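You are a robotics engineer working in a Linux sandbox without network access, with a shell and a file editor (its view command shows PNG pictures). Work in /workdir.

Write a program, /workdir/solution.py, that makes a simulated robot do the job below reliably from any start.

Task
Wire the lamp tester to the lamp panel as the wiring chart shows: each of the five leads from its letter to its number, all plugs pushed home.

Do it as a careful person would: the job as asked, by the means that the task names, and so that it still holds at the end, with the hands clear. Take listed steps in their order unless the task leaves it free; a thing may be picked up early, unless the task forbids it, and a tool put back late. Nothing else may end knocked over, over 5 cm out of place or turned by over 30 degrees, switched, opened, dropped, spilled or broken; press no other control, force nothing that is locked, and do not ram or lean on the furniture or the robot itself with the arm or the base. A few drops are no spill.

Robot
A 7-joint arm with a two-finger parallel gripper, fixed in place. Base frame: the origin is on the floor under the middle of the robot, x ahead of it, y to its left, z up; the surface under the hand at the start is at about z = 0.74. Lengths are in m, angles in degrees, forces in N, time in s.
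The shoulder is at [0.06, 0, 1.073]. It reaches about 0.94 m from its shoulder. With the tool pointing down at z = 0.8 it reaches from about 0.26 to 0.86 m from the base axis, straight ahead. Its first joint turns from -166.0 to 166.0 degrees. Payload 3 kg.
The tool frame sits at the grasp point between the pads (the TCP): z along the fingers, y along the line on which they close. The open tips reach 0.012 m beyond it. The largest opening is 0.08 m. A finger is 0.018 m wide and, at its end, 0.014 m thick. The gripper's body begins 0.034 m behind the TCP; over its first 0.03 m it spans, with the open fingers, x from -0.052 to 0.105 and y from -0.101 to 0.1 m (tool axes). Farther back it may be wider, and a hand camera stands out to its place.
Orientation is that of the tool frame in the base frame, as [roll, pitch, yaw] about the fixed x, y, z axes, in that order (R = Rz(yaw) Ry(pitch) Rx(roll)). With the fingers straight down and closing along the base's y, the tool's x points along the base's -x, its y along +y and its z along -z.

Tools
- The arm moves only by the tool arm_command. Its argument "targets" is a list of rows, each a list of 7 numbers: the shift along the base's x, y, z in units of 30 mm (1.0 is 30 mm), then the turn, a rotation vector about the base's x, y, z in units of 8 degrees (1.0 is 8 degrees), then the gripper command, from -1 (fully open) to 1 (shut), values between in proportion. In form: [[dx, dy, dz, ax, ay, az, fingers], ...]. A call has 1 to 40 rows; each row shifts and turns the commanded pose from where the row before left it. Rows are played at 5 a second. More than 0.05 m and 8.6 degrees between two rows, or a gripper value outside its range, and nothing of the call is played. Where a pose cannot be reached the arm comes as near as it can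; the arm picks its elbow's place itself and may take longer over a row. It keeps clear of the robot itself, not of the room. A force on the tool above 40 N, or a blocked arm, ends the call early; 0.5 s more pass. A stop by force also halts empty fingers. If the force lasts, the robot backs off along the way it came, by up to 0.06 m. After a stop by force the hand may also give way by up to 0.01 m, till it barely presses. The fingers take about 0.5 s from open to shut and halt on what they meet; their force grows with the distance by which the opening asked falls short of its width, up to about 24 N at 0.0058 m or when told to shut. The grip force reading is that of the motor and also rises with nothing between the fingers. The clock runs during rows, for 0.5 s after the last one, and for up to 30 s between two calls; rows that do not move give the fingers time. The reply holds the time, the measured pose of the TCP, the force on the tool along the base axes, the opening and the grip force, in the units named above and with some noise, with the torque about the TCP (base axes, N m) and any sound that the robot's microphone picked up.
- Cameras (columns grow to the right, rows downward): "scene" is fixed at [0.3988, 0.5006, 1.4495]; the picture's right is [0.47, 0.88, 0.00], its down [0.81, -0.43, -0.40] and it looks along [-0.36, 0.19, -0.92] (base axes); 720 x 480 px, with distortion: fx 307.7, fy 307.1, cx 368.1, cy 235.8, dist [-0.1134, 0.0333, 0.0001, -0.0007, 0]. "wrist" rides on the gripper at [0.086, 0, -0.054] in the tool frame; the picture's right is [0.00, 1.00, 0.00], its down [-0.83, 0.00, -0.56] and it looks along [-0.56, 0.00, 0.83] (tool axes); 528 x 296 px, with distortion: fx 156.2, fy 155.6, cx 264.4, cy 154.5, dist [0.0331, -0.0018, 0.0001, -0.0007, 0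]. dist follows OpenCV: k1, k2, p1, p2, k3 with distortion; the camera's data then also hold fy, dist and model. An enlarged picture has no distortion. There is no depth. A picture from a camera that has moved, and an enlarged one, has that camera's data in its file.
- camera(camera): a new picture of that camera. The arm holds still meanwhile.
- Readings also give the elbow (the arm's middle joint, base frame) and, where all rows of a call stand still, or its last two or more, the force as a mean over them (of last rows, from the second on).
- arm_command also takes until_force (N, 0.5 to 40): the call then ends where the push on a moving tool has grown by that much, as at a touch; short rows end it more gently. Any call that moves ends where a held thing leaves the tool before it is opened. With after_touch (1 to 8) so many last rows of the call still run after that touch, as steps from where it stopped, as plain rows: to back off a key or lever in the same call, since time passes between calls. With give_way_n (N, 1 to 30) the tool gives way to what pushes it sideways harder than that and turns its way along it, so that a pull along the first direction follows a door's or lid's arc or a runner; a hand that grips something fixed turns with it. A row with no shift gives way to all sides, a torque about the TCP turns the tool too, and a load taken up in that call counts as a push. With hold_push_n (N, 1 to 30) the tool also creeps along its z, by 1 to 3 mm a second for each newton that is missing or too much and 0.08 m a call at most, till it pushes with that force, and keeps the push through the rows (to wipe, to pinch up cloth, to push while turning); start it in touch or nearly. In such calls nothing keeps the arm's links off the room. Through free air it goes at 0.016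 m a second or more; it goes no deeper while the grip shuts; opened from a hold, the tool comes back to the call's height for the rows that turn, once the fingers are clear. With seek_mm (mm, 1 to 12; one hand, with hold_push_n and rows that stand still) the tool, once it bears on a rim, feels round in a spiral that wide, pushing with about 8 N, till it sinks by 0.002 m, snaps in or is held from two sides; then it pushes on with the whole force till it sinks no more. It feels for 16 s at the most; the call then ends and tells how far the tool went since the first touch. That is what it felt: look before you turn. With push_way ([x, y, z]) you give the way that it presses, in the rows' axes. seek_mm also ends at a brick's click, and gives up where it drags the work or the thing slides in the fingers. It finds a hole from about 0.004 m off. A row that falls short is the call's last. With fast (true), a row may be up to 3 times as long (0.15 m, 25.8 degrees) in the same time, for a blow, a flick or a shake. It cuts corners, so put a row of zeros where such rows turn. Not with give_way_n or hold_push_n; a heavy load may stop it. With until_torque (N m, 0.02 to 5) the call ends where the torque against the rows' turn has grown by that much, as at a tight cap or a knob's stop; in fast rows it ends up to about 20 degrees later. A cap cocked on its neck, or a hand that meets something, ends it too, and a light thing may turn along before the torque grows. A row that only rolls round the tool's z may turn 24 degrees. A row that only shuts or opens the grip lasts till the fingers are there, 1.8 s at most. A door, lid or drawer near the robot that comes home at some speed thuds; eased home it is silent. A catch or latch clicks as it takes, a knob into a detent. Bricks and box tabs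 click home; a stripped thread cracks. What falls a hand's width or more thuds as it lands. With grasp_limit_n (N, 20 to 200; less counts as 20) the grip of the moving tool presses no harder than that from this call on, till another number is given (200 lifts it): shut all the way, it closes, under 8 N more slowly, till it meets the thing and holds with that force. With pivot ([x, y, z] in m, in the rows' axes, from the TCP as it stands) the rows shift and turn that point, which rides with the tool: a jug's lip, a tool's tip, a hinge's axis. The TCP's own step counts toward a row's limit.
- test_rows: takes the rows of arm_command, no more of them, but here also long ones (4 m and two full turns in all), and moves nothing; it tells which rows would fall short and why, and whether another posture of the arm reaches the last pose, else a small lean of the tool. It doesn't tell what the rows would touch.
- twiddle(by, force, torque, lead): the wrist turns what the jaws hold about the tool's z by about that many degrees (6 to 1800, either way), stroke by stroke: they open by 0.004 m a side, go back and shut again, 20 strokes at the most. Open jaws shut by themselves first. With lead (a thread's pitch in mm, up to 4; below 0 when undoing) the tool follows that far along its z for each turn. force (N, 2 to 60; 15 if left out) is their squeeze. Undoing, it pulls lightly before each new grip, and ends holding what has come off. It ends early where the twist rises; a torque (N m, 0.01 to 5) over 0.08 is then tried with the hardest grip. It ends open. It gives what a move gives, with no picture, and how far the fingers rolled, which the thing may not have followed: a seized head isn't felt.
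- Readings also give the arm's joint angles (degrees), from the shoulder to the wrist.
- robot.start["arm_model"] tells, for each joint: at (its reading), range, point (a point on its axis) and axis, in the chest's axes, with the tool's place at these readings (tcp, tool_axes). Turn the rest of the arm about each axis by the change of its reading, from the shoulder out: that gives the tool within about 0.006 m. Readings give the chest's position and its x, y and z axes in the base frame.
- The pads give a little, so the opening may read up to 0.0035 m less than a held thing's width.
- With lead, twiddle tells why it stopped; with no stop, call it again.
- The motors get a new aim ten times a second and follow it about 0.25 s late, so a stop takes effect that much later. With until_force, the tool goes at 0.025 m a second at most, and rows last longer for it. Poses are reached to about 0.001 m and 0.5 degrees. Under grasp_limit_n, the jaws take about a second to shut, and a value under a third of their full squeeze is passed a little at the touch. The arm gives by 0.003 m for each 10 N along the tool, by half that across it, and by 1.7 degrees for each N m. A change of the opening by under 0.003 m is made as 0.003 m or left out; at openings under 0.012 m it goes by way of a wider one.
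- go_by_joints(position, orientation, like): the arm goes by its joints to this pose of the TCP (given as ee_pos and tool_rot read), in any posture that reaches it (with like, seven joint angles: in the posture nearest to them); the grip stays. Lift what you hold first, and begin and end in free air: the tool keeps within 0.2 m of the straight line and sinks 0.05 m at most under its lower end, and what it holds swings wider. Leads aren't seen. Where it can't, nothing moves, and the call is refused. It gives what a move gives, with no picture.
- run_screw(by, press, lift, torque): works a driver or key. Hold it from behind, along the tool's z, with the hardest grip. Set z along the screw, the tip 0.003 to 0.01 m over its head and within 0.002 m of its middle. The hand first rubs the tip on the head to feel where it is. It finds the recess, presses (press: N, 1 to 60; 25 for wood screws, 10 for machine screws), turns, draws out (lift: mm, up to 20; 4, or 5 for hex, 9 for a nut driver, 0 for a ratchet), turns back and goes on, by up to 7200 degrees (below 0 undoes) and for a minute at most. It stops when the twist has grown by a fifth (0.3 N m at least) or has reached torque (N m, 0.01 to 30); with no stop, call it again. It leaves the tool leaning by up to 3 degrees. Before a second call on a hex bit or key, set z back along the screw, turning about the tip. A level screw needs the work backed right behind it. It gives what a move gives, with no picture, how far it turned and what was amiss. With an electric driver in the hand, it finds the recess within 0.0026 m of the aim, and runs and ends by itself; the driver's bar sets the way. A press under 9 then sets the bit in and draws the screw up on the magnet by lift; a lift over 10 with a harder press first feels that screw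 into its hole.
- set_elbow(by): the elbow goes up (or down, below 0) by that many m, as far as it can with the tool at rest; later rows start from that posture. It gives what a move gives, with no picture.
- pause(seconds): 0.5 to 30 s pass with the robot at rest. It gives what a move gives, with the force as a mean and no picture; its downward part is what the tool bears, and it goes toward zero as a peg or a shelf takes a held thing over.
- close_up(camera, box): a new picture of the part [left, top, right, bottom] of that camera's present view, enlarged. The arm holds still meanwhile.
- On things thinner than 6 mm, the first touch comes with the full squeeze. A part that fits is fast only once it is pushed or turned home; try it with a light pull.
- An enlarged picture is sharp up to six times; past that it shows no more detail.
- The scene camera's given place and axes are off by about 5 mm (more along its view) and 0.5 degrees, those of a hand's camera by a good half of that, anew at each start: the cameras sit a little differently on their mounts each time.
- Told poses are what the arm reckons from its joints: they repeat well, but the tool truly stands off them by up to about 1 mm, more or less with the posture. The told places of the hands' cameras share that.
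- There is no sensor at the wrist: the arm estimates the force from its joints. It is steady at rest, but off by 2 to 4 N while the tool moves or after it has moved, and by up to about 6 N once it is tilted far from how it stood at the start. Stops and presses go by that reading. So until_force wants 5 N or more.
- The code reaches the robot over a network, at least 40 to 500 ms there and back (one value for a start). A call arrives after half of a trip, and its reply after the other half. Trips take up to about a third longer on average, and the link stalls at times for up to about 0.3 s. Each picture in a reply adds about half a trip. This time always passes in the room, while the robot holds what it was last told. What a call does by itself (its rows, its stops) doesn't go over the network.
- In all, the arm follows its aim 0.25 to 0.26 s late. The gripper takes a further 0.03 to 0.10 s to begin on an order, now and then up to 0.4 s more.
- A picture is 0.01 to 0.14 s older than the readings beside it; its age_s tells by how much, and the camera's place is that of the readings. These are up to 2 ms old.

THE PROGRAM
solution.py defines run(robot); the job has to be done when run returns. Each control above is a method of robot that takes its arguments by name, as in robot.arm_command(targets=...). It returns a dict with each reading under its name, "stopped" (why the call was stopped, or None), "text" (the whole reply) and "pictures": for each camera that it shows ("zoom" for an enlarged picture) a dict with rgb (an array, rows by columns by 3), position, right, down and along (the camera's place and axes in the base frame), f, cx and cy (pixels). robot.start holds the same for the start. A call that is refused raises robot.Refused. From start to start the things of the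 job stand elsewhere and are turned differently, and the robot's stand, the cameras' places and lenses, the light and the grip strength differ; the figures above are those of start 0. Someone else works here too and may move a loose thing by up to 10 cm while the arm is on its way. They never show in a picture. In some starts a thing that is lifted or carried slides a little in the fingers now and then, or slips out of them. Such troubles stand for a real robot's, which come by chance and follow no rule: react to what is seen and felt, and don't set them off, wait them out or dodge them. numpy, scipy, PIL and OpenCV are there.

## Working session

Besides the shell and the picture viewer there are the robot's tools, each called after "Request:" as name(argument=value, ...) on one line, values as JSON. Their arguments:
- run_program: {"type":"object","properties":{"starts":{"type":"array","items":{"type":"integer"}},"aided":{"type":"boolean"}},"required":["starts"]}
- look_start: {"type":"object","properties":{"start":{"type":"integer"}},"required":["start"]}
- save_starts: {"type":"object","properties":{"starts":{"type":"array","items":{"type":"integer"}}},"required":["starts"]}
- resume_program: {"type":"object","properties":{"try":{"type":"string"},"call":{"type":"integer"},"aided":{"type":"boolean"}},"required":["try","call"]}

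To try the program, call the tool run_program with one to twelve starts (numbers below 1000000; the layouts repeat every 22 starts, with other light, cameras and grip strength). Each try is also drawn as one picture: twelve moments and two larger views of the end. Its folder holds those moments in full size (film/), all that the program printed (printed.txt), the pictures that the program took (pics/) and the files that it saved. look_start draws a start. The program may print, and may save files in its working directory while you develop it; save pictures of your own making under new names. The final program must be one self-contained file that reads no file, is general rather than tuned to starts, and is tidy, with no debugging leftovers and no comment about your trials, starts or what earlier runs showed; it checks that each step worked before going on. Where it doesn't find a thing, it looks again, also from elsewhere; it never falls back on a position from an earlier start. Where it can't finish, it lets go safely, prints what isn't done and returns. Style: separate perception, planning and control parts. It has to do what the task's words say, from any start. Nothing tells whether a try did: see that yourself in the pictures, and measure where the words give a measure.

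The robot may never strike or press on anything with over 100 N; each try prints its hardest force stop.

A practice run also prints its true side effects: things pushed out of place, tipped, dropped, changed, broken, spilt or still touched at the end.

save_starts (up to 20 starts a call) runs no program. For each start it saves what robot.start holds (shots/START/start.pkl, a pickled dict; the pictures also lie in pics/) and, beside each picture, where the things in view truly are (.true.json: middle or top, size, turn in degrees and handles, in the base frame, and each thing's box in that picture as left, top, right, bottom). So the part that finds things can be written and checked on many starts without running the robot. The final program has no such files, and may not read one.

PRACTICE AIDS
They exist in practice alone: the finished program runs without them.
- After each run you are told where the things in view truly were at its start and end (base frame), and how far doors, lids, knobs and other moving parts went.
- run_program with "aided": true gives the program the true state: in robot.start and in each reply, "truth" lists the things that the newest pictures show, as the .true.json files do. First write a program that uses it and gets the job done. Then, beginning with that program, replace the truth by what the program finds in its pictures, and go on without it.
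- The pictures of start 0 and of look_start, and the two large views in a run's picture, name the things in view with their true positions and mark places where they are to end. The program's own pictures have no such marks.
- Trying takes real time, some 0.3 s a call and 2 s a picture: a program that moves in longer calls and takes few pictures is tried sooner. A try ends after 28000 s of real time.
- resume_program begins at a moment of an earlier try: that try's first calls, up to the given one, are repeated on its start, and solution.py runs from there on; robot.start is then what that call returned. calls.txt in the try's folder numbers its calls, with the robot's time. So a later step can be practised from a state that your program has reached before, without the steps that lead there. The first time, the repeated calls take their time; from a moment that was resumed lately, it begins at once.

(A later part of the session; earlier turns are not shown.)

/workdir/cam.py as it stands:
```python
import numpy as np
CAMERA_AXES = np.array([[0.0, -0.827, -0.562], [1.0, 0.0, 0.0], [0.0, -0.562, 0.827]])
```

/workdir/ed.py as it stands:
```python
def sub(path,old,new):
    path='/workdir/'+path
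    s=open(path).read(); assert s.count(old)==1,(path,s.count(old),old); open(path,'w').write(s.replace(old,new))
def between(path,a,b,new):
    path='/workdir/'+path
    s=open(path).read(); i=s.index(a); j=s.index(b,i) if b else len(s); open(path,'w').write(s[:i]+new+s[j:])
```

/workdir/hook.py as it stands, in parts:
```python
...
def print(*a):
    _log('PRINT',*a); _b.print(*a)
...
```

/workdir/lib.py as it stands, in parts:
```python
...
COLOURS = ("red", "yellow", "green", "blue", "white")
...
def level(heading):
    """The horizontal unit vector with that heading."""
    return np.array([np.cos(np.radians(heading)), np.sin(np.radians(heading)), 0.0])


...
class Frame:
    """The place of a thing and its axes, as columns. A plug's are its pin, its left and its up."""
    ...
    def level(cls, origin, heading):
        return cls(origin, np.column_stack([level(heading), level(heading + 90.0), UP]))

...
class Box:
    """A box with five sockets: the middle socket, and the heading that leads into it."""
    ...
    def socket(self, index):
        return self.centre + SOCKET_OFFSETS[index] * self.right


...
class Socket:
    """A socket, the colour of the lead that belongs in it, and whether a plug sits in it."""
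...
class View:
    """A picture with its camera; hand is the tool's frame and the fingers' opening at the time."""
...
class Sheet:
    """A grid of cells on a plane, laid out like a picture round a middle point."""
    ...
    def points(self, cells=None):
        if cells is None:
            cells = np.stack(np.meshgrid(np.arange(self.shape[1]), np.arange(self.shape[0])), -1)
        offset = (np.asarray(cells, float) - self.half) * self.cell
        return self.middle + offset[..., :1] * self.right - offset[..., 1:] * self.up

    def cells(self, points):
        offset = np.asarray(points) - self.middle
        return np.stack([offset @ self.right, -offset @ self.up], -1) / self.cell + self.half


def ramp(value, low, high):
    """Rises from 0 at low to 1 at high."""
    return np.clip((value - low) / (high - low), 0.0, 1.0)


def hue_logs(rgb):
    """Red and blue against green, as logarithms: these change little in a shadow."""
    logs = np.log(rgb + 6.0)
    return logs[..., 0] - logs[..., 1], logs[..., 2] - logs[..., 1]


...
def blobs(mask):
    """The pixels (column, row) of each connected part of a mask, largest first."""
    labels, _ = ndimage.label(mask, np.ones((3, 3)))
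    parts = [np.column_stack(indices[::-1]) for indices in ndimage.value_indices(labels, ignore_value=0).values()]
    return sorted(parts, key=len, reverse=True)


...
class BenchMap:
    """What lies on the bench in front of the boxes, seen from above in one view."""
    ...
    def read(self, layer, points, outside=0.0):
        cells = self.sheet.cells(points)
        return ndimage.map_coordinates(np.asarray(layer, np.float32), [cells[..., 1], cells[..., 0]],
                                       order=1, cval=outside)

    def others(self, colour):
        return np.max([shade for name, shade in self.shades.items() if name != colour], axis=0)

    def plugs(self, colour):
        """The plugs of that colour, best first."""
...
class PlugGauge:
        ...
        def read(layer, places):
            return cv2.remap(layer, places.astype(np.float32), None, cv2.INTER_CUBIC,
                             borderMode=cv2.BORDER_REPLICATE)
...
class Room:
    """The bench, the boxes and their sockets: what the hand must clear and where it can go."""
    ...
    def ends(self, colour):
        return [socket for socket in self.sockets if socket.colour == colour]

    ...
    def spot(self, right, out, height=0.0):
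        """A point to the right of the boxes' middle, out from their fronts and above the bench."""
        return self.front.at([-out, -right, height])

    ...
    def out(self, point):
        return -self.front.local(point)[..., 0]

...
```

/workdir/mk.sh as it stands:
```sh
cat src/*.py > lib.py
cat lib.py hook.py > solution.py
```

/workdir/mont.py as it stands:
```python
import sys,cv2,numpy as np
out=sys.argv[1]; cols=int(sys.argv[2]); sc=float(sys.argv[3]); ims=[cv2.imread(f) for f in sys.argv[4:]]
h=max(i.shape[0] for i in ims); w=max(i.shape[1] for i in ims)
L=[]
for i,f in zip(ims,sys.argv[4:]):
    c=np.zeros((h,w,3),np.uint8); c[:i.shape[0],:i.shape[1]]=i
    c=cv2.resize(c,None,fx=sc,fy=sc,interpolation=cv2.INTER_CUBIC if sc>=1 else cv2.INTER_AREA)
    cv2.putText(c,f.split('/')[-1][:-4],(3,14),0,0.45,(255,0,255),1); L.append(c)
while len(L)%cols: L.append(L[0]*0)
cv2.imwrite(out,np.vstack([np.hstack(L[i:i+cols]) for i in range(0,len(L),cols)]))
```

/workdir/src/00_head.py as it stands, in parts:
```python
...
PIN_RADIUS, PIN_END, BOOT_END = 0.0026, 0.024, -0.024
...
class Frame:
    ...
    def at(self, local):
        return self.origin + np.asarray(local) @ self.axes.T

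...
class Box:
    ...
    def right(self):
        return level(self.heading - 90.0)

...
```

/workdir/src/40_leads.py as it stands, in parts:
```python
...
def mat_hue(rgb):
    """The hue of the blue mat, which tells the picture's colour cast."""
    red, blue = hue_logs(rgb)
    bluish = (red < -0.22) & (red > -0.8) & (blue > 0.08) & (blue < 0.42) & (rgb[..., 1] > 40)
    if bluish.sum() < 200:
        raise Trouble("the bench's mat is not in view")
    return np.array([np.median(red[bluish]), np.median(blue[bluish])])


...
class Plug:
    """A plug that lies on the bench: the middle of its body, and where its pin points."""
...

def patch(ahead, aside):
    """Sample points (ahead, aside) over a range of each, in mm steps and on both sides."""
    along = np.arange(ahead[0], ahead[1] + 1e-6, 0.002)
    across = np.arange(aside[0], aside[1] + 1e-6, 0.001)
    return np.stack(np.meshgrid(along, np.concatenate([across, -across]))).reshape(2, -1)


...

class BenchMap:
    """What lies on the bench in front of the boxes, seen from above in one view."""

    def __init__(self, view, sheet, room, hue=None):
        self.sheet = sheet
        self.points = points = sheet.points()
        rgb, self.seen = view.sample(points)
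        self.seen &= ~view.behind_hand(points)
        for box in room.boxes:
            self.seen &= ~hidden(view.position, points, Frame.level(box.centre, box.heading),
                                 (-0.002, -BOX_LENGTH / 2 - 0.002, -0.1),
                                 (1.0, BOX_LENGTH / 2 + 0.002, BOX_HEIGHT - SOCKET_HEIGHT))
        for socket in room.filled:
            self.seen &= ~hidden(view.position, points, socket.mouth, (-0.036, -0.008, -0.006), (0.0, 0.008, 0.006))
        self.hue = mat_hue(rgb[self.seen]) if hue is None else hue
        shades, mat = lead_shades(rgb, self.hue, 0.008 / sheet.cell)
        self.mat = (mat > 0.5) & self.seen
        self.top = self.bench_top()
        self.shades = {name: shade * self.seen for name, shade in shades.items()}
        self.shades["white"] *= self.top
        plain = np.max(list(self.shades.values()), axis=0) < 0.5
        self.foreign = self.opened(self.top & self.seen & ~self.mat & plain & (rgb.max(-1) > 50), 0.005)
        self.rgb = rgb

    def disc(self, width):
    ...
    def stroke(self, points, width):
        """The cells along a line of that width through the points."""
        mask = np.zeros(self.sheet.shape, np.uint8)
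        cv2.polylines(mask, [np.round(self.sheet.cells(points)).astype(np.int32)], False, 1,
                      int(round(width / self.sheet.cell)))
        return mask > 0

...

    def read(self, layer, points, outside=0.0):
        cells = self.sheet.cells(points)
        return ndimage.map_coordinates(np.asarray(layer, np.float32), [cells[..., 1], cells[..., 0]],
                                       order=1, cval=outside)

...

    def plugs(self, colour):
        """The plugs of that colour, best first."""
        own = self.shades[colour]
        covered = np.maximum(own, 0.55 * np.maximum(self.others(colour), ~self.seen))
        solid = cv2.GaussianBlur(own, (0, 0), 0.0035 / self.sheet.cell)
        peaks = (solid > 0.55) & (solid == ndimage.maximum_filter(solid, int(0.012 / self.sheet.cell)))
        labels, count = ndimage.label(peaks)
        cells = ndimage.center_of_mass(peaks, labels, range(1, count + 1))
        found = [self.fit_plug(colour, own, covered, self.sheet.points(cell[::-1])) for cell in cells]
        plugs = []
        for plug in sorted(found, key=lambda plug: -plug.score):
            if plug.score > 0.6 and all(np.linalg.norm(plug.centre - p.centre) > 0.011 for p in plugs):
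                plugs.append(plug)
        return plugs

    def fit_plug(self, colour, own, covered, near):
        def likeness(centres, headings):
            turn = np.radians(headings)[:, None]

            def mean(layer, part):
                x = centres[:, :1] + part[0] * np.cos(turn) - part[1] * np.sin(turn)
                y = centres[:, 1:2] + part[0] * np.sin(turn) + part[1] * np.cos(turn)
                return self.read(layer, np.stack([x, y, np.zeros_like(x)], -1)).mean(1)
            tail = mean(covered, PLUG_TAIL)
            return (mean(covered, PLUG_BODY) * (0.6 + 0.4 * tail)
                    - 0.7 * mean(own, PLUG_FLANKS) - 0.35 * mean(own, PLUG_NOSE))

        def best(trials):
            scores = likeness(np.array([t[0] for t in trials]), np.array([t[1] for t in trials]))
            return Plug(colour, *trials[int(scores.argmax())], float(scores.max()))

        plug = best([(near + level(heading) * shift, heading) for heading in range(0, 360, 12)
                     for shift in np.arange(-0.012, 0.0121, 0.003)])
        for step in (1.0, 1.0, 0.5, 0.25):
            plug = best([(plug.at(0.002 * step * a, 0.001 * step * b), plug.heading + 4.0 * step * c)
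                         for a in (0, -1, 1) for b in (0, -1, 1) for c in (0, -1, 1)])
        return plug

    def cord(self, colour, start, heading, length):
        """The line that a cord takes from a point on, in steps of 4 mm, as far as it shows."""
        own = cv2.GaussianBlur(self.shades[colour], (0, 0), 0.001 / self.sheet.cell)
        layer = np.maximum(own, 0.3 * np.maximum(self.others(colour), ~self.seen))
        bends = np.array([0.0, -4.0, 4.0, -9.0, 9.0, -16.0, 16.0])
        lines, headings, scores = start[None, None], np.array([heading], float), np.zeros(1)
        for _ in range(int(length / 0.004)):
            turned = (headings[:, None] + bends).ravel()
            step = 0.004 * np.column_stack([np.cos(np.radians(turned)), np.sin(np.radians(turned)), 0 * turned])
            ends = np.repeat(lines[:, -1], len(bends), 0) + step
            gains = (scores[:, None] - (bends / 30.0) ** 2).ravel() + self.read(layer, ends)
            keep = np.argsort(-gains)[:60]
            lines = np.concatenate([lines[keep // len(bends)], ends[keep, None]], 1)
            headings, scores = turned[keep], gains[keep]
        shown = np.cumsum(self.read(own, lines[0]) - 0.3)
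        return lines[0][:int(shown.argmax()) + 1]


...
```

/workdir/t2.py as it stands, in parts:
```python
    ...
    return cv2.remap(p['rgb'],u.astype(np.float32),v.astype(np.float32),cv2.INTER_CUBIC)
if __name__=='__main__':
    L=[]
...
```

View /workdir/v/a.png

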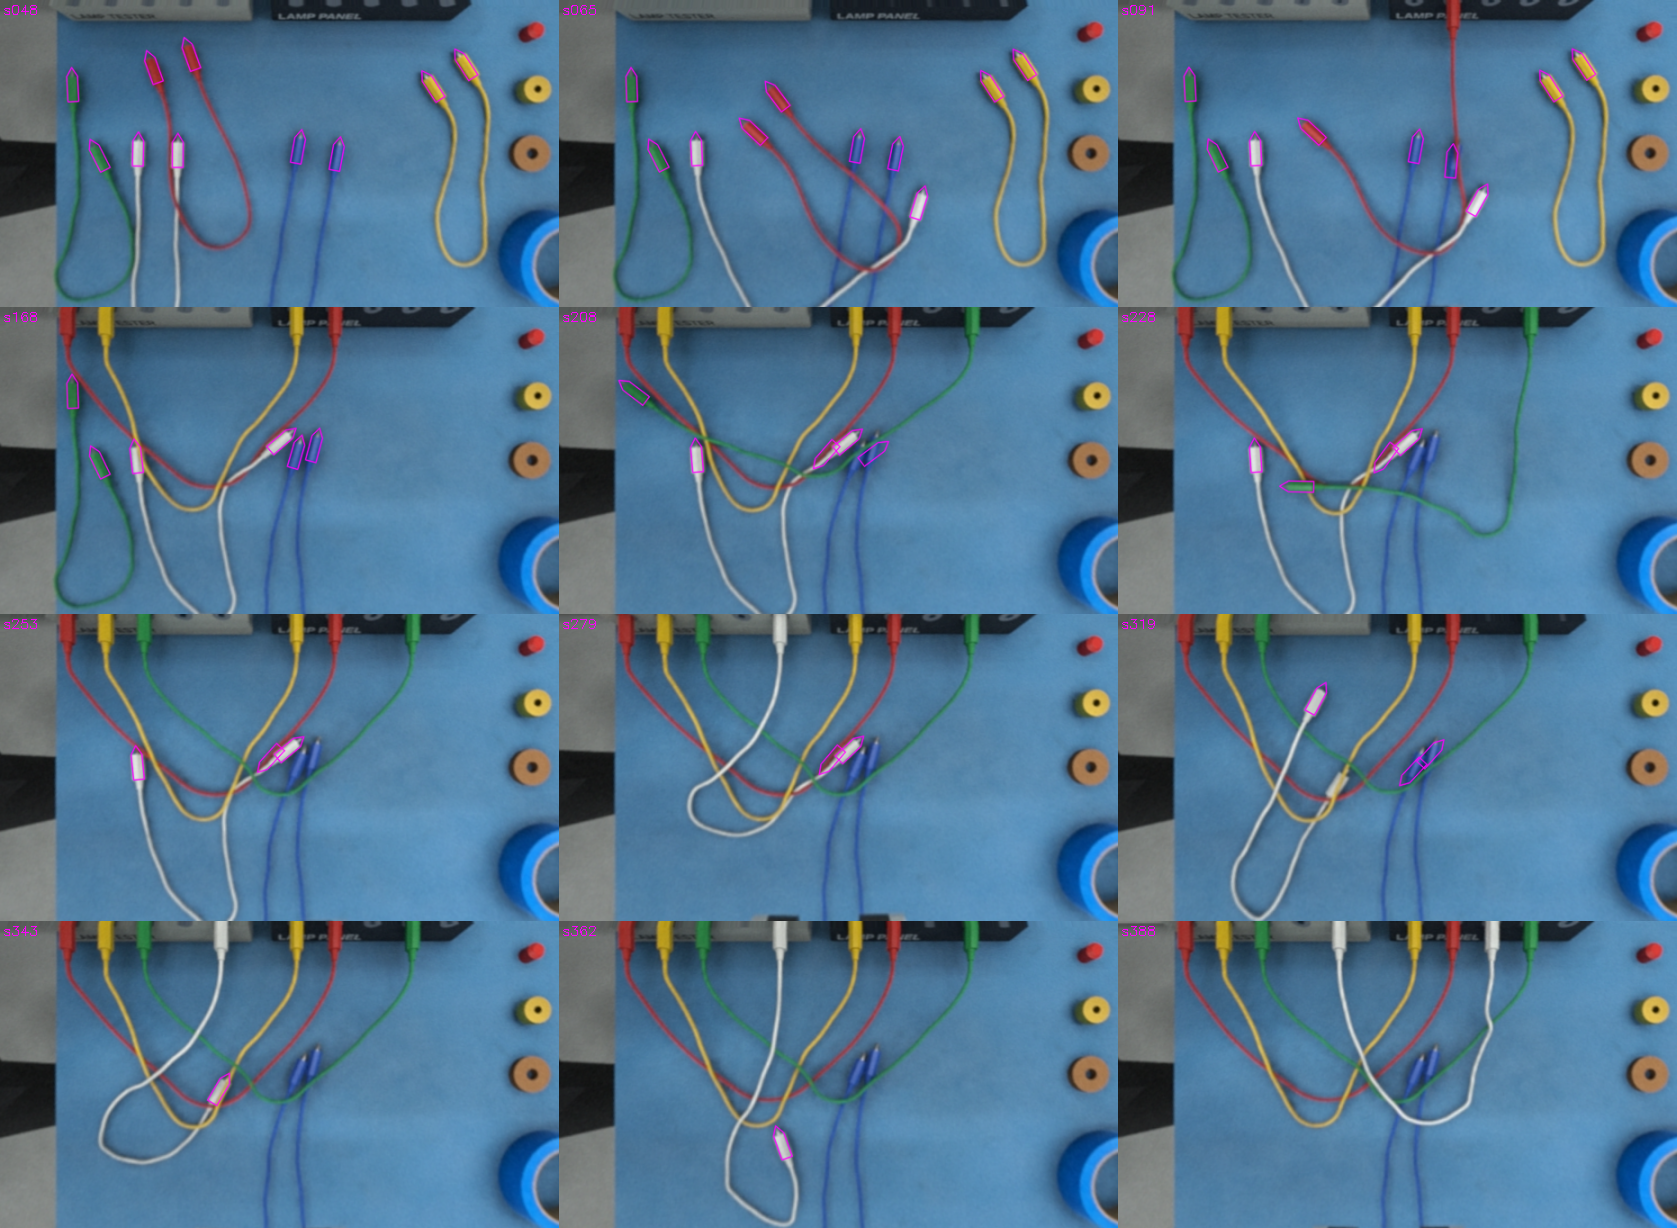

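View /workdir/v/b.png

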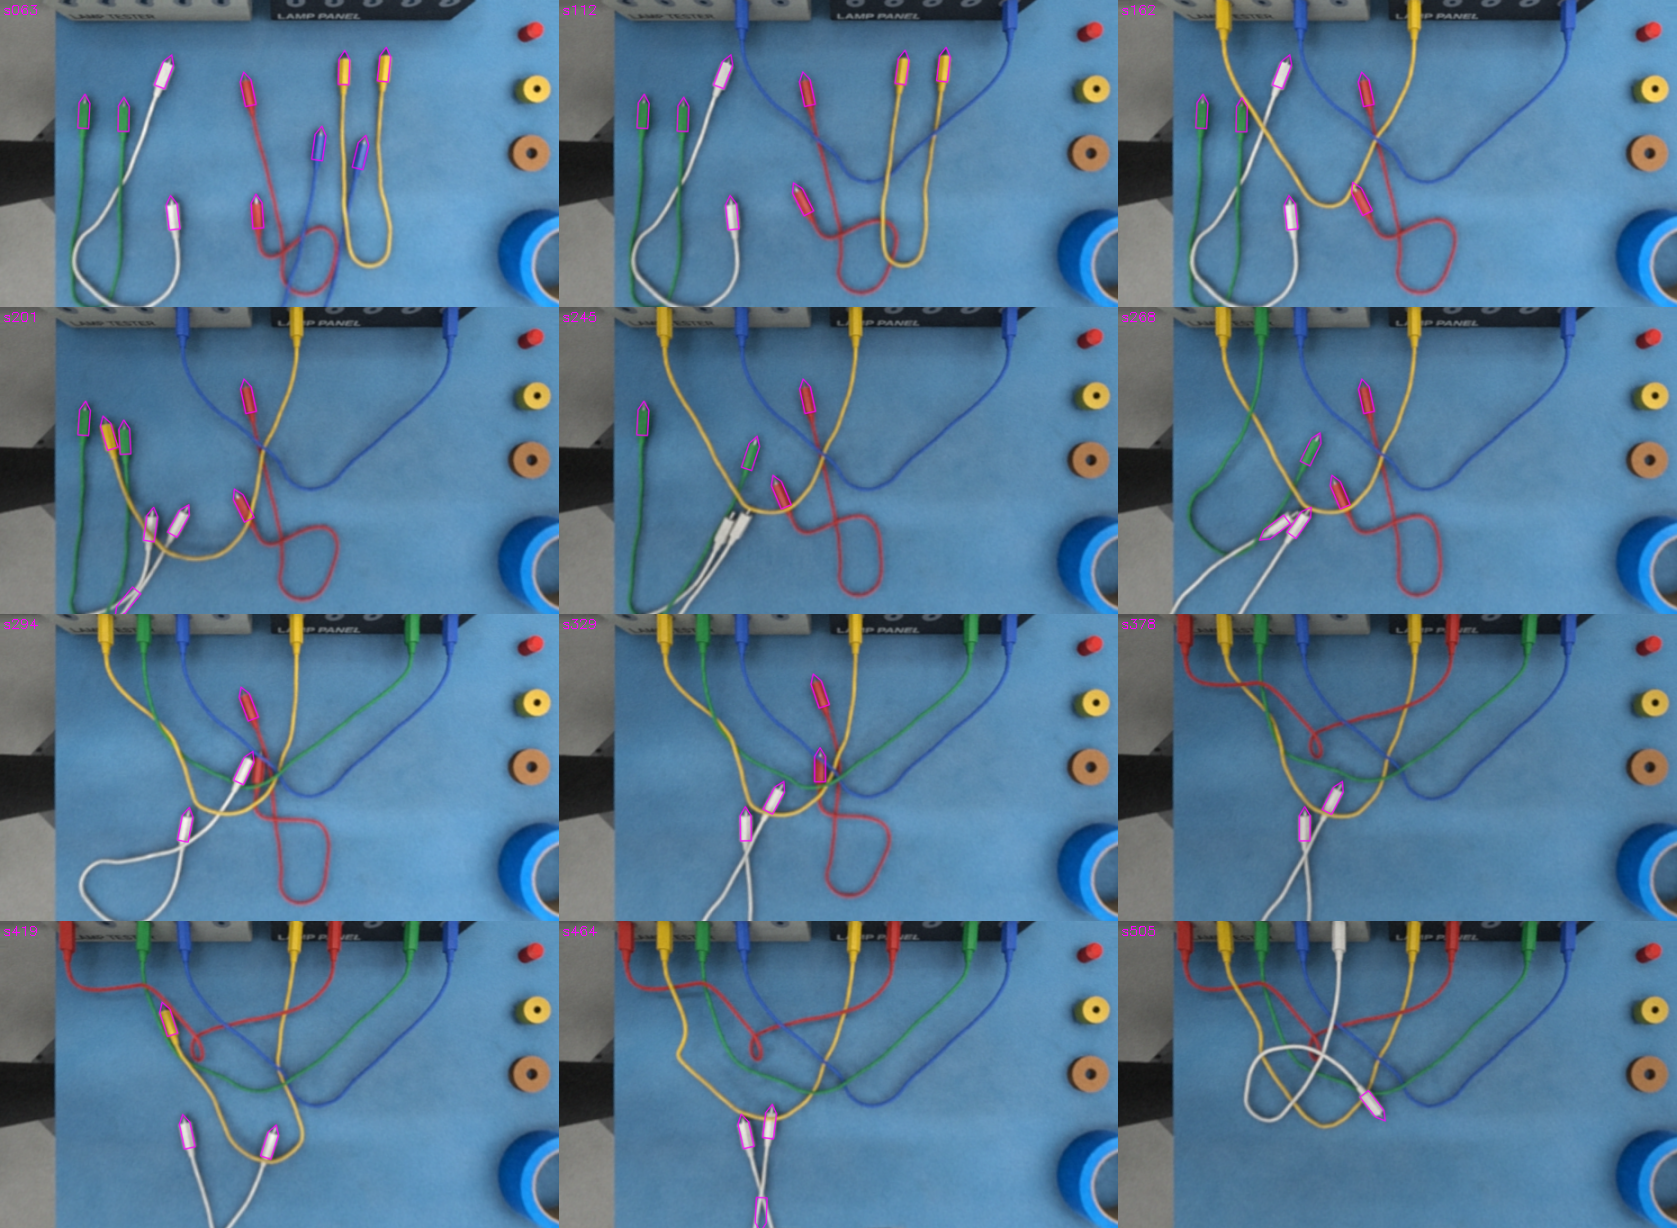

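```bash
cd /workdir; grep -h -B1 "push " runs/014_start*/log.txt | grep -v "^--" | grep "push" | awk '{gsub(/[\[\]]/," "); print}' | awk '{printf "%s:%s,%s,%s w%s F%s,%s | ", $1,$8,$9,$10,$12*1000,$14,$15} END{print ""}'; cat > ev.py <<'E'
"""Plug detection against truth over recorded maps."""
from lib import *
from cam import *
import pickle,sys,glob,time
CH=dict(red=(0, 1), yellow=(1, 0), green=(2, 3), blue=(3, 4), white=(4, 2))
def load(f):
    D=pickle.load(open(f+'/D.pkl','rb')); boxes=[Box(*b) for b in D['boxes']]
    for n,p,h,sh,filled,hue,truth in D['maps']:
        sockets=[Socket(nm+str(k+1),Frame.level(b.socket(k),b.heading),c) for c,ix in CH.items() for nm,b,k in zip('TP',boxes,ix)]
        for s,x in zip(sockets,filled): s.filled=x
        room=Room(boxes,sockets,np.array([.06,0,1.073]))
        S=Sheet(sh[0],sh[1],sh[2],2*sh[3][0]*sh[4],2*sh[3][1]*sh[4],sh[4])
        def mk(p=p,h=h,S=S,room=room,hue=hue): return BenchMap(View(p,D['mount'],(Frame(h[0],h[1]),h[2])),S,room,hue)
        yield n,room,mk,truth,sh[4]
def one(a):
    f,lim=a; out=[]
    for n,room,mk,truth,cell in load(f):
        if n>lim or not truth: continue
        m=mk()
        for c in COLOURS:
            if all(s.filled for s in room.ends(c)): continue
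            T=[t for t in truth if t['name']==c+' plug' and t['centre'][2]<0.765]
            P=m.plugs(c); used=set()
            for t in T:
                x=np.array(t['centre']); 
                if not m.read(ndimage.minimum_filter(m.seen,int(.03/cell)),x[None])[0]>.5: continue
                if cell<.001 and np.linalg.norm((x-m.sheet.middle)[:2])>.05: continue
                d=[np.linalg.norm((p.centre-x)[:2]) for p in P]
                if d and min(d)<.007:
                    k=int(np.argmin(d)); used.add(k); out.append(('ok',f,n,cell,c,P[k].score,d[k],abs((t['yaw']-P[k].heading)%180-90),x))
                else: out.append(('miss',f,n,cell,c,0,0,0,x))
            for k,p in enumerate(P):
                if k not in used and all(np.linalg.norm((p.centre-t['centre'])[:2])>.007 for t in T) and (cell>=.001 or np.linalg.norm((p.centre-m.sheet.middle)[:2])<.05): out.append(('false',f,n,cell,c,p.score,0,0,p.centre))
    return out
if __name__=='__main__':
    from multiprocessing import Pool
    jobs=[(f'runs/{a.split(":")[0]}',int(a.split(':')[1]) if ':' in a else 9999) for a in sys.argv[1:]]
    R=sum(Pool(2).map(one,jobs,1),[]); pickle.dump(R,open('v/ev.pkl','wb'))
    for cell in (.001,.0005):
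        r=[x for x in R if x[3]==cell]; ok=[x for x in r if x[0]=='ok']
        print(cell,Counter(x[0] for x in r),'score pct',np.percentile([x[5] for x in ok],[1,5,25,50]).round(2),'err',np.percentile([x[6]*1e3 for x in ok],[50,95,100]).round(1),'ang',np.percentile([x[7] for x in ok],[50,95,100]).round(1))
        for kind in ('miss','false'):
            print('  ',kind,' '.join(f"{x[1][10:]}:{x[2]}{x[4][0]}{x[5]:.2f}".replace('start','').replace('0.00','') for x in sorted([x for x in r if x[0]==kind],key=lambda x:-x[5])[:24]))
E
time python ev.py 011_start0 014_start0 014_start1:260 014_start7:430 014_start16:530
```

```text
46:0.3,-0.1,0.2 w11.2 F1.8,-1.1 | 71:0.3,-0.4,-0.4 w11.3 F2.5,-1.4 | 119:0.3,-0.5,-0.7 w11.3 F1.8,-2. | 162:0.5,-0.3,0.4 w11.2 F0.4,0.1 | 186:0.8,-0.1,0.1 w11.2 F2.8,-1.8 | 211:0.6,-0.2,0. w11.2 F2.3,-0.5 | 235:0.4,-0.4,-0.9 w11.2 F2.4,-1.7 | 261:5.5,-0.6,0.3 w10.9 F9.4,-15.5 | 323:0.1,-0.4,0.3 w11.2 F2.,-0.7 | 409:0.9,-0.2,1.3 w11.2 F1.7,-1.6 | 433:0.4,-0.3,0.3 w11.2 F1.6,-0.2 | 478:0.5,-0.4,-0.3 w11.3 F1.9,-1.9 | 62:0.1,-0.3,0.3 w10.9 F2.8,-1.1 | 86:0.,-0.,0.4 w10.9 F1.6,-1.6 | 113:0.4,0.,0.1 w10.9 F11.2,-22.7 | 139:-0.1,-0.5,-0.2 w10.9 F13.2,-20.2 | 78:-0.3,-0.,0.8 w11.2 F2.4,-1.8 | 104:0.7,-1.,-0.9 w10.9 F3.2,-1.1 | 130:0.,-0.,0.2 w11.2 F3.2,-1. | 154:0.2,0.1,0.7 w11.2 F2.,-3.2 | 237:0.2,0.1,-1. w11.8 F2.3,-1.6 | 260:-0.2,0.4,0.5 w11.2 F2.5,-2.9 | 286:-0.3,-0.1,-0.2 w11.2 F3.8,-1.8 | 345:-0.2,0.1,0.8 w11.2 F2.4,-1.3 | 370:2.3,0.2,0. w10.9 F2.9,-1.2 | 456:0.1,0.1,0.8 w11.2 F2.3,-2.9 | 497:-0.,0.2,0.5 w11.2 F3.,-1.7 | 540:0.2,0.2,0.2 w11.2 F1.7,-2.9 | 83:0.2,-0.3,0.4 w11.1 F0.5,-1.7 | 108:0.1,-0.4,0.4 w11.1 F1.9,-2.3 | 133:0.2,-0.3,0.7 w11.1 F0.6,-2.6 | 160:0.5,-0.3,0. w11.1 F0.4,-1.9 | 200:0.1,-0.5,0.4 w11.1 F1.8,-1.8 | 245:0.3,-0.4,-0.3 w11.4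 F0.1,1.7 | 271:6.3,-0.6,0.7 w10.8 F9.5,-15. | 335:-0.1,-0.3,0.2 w11.4 F1.3,-0.9 | 380:0.5,-0.4,0.6 w11.1 F2.8,-2.5 | 
0.001 Counter({'ok': 474, 'miss': 42, 'false': 6}) score pct [0.66 0.75 0.83 0.89] err [1.5 3.2 6.7] ang [ 1.  3. 38.]
   miss tart0:102b tart0:373y tart7:91b tart7:184b tart7:184b tart7:208b tart7:228b tart7:228b tart7:253b tart7:253b tart7:279b tart7:279b tart7:319w tart7:343b tart7:343b tart7:362b tart7:362b tart7:388b tart7:388b tart7:391b tart7:391b tart7:394b tart7:394b tart7:397b
   false tart0:373y0.87 tart7:91b0.74 tart16:201w0.65 tart7:141y0.65 tart16:464w0.61 tart7:421b0.60
0.0005 Counter({'ok': 117, 'miss': 3}) score pct [0.79 0.84 0.98 1.  ] err [0.8 2.5 3.5] ang [0. 1. 8.]
   miss tart7:424b tart7:424b tart16:223w
   false 
real	0m41.261s
user	1m9.230s
sys	0m2.170s
```

```bash
cd /workdir; cat > t14.py <<'E'
from ev import *
ims=[]
for a in sys.argv[1:]:
    f,N,c,x,y=a.split(':')
    for n,room,mk,truth,cell in load('runs/'+f):
        if n==int(N):
            m=mk(); c=[k for k in COLOURS if k[0]==c][0]
            ce=np.round(m.sheet.cells(room.spot((int(x)-113)/1000,int(y)/1000))).astype(int); r=int(.05/cell)
            im=np.clip(m.rgb,0,255).astype(np.uint8).copy(); sh=np.dstack([m.shades[c]*255]*2+[np.maximum(m.shades[c],m.others(c)*.8)*255]).astype(np.uint8).copy()
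            for p in m.plugs(c):
                q=m.sheet.cells(p.at(np.array([-.014,.014,.024,.014,-.014]),np.array([-.006,-.006,0,.006,.006])))
                cv2.polylines(sh,[np.round(q*16).astype(np.int32)],True,(255,0,255),1,cv2.LINE_AA,4)
            ims.append(np.vstack([cv2.resize(np.pad(i,((r,r),(r,r),(0,0)))[ce[1]:ce[1]+2*r,ce[0]:ce[0]+2*r],(240,240),interpolation=cv2.INTER_CUBIC) for i in (im,sh)]))
cv2.imwrite('v/a.png',np.hstack(ims)[:,:,::-1])
E
python t14.py 014_start7:343:b:180:135 014_start7:424:b:170:145 014_start0:102:b:213:160 014_start7:91:b:200:140 014_start7:319:w:65:170 014_start7:499:b:414:260 014_start16:245:w:15:215
```

```text
(no output)
```

View /workdir/v/a.png

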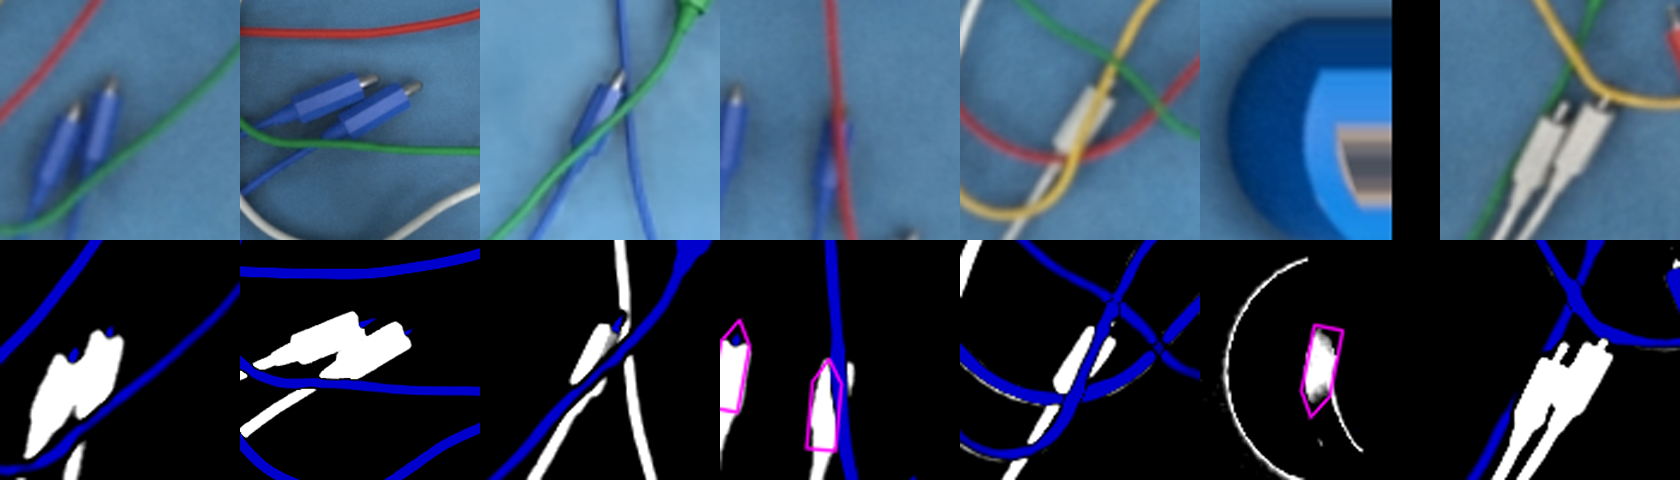

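```bash
cd /workdir; python - <<'E'
from ed import *
between('src/40_leads.py','def patch(ahead, aside):','class BenchMap:','''def patch(ahead, aside, step=0.001):
    """Sample points (ahead, aside) over a range of each: first the left half, then the right."""
    along = np.arange(ahead[0], ahead[1] + 1e-6, 2 * step)
    across = np.arange(aside[0], aside[1] + 1e-6, step)
    return np.stack(np.meshgrid(along, np.concatenate([across, -across]))).reshape(2, -1)


PLUG_BODY = patch((-0.013, 0.013), (0.0005, 0.0055))
PLUG_FLANKS = patch((-0.013, 0.013), (0.007, 0.010))
PLUG_SHOULDERS = patch((-0.023, -0.016), (0.0055, 0.0085))
PLUG_PIN = patch((0.017, 0.021), (0.0005, 0.0015))
PLUG_NOSE = np.hstack([patch((0.0155, 0.0215), (0.0035, 0.0065)), patch((0.026, 0.032), (0.0005, 0.0015))])
PLUG_TAIL = np.hstack([patch((-0.023, -0.015), (0.0005, 0.0025)), patch((-0.036, -0.024), (0.0005, 0.0005))])
PLUG_AROUND = patch((-0.024, 0.024), (0.010, 0.018), 0.004)


''')
between('src/40_leads.py','    def plugs(self, colour):','    def cord(self','''    def plugs(self, colour):
        """What may be plugs of that colour, best first. Each has a cord that leads away from it."""
        own, plugs = self.shades[colour], []
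        others = np.maximum(self.others(colour), ~self.seen)
        for _ in range(4):
            solid = cv2.GaussianBlur(own, (0, 0), 0.0035 / self.sheet.cell)
            peaks = (solid > 0.55) & (solid == ndimage.maximum_filter(solid, int(0.012 / self.sheet.cell)))
            cells = sorted((part.mean(0) for part in blobs(peaks)), key=lambda cell: -solid[int(cell[1]), int(cell[0])])
            found = [self.fit_plug(colour, own, np.maximum(own, 0.55 * others), self.sheet.points(cell))
                     for cell in cells[:6]]
            found = [plug for plug in found if plug.score > 0.4
                     and len(self.cord(colour, plug.at(BOOT_END), plug.heading + 180.0, 0.08)) > 5]
            if not found:
                break
            plugs.append(max(found, key=lambda plug: plug.score))
            taken = self.stroke(plugs[-1].at(np.array([-0.016, 0.009])), 0.016)
            own, others = own * ~taken, others * ~taken
        return sorted(plugs, key=lambda plug: -plug.score)

    def fit_plug(self, colour, own, covered, near):
        def likeness(centres, headings):
            turn = np.radians(headings)[:, None]

            def samples(layer, part):
                x = centres[:, :1] + part[0] * np.cos(turn) - part[1] * np.sin(turn)
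                y = centres[:, 1:2] + part[0] * np.sin(turn) + part[1] * np.cos(turn)
                return self.read(layer, np.stack([x, y, np.zeros_like(x)], -1))

            def mean(layer, part):
                return samples(layer, part).mean(1)

            def sides(part):
                """A plug may lie against its twin on one side, but hardly on both."""
                return np.sort(samples(own, part).reshape(len(turn), 2, -1).mean(2)) @ [0.75, 0.25]
            body = mean(covered, PLUG_BODY) * (0.5 + 0.4 * mean(covered, PLUG_TAIL) + 0.1 * mean(self.grey, PLUG_PIN))
            return (body - 0.5 * sides(PLUG_FLANKS) - 0.25 * sides(PLUG_SHOULDERS) - 0.35 * mean(own, PLUG_NOSE)
                    - 0.7 * mean(self.foreign, PLUG_AROUND))

        def best(trials):
            scores = likeness(np.array([t[0] for t in trials]), np.array([t[1] for t in trials]))
            return Plug(colour, *trials[int(scores.argmax())], float(scores.max()))

        plug = best([(near + level(heading) * ahead + level(heading + 90.0) * left, heading)
                     for heading in range(0, 360, 12) for ahead in np.arange(-0.012, 0.0121, 0.004)
                     for left in (0.0, -0.004, 0.004)])
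        for step in (1.0, 1.0, 0.5, 0.25):
            plug = best([(plug.at(0.002 * step * a, 0.001 * step * b), plug.heading + 4.0 * step * c)
                         for a in (0, -1, 1) for b in (0, -1, 1) for c in (0, -1, 1)])
        return plug

''')
sub('src/40_leads.py','''        self.rgb = rgb
''','''        red, blue = hue_logs(rgb)
        self.grey = ramp(-np.hypot(red - self.hue[0] - 0.42, blue - self.hue[1] + 0.22), -0.36, -0.24)
        self.rgb = rgb
''')
sub('src/40_leads.py','''        cells = self.sheet.cells(points)
        return ndimage.map_coordinates(np.asarray(layer, np.float32), [cells[..., 1], cells[..., 0]],
                                       order=1, cval=outside)''','''        """A layer's values at a list or a two-dimensional array of points."""
        cells = self.sheet.cells(points).astype(np.float32)
        values = cv2.remap(np.asarray(layer, np.float32), cells.reshape(len(cells), -1, 2), None, cv2.INTER_LINEAR)
        return values.reshape(cells.shape[:-1])''')
sub('src/40_leads.py','def read(self, layer, points, outside=0.0):','def read(self, layer, points):')
sub('ev.py',"P=m.plugs(c); used=set()","P=m.plugs(c)[:sum(not s.filled for s in room.ends(c))]; used=set()")
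E
sh mk.sh; time python ev.py 011_start0 014_start0 014_start1:260 014_start7:430 014_start16:530; python t14.py 014_start7:343:b:180:135 014_start7:424:b:170:145 014_start0:102:b:213:160 014_start7:91:b:200:140 014_start7:319:w:65:170 014_start7:499:b:414:260 014_start16:245:w:15:215
```

```text
0.001 Counter({'ok': 508, 'false': 10, 'miss': 8}) score pct [0.58 0.72 0.85 0.9 ] err [1.4 3.3 6.5] ang [ 1.  3. 37.]
   miss tart0:373y tart7:208b tart7:397b tart7:397b tart7:403b tart7:412b tart7:412b tart7:418b
   false tart0:373y0.90 tart1:235y0.70 tart1:256y0.67 tart7:208b0.67 tart7:418b0.58 tart7:403b0.58 tart7:397b0.57 tart7:412b0.56 tart7:412b0.49 tart7:397b0.48
0.0005 Counter({'ok': 119, 'miss': 1}) score pct [0.83 0.88 0.98 1.  ] err [0.7 2.5 3. ] ang [0.  1.1 8. ]
   miss tart1:150g
   false 
real	1m10.638s
user	2m2.767s
sys	0m1.840s
```

View /workdir/v/a.png

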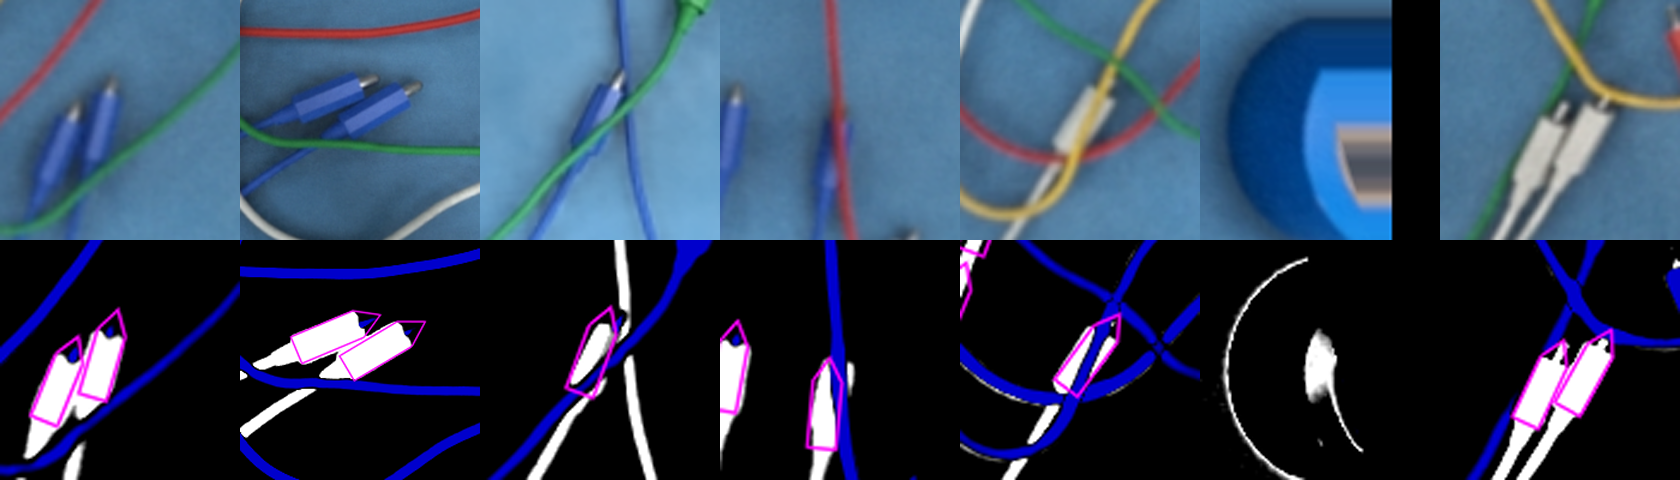

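```bash
cd /workdir; python - <<'E'
from ev import *
R=pickle.load(open('v/ev.pkl','rb'))
rm={}
for x in R:
    if x[0]!='ok' and 'start1' in x[1][-6:]:
        room=rm.setdefault(x[1],next(load(x[1]))[1]); print(x[0],x[2],x[4],round(room.right(x[8])*1000+113),round(room.out(x[8])*1000))
E
python t14.py 014_start1:150:g:-70:60 014_start1:235:y:300:100 014_start7:208:b:180:135 014_start7:397:b:180:135; cp v/a.png v/b.png; python mont.py v/a.png 2 0.8 runs/014_start1/s{229,232,235,226}.png
```

```text
miss 150 green -46 60
false 235 yellow 326 90
false 256 yellow 325 90
```

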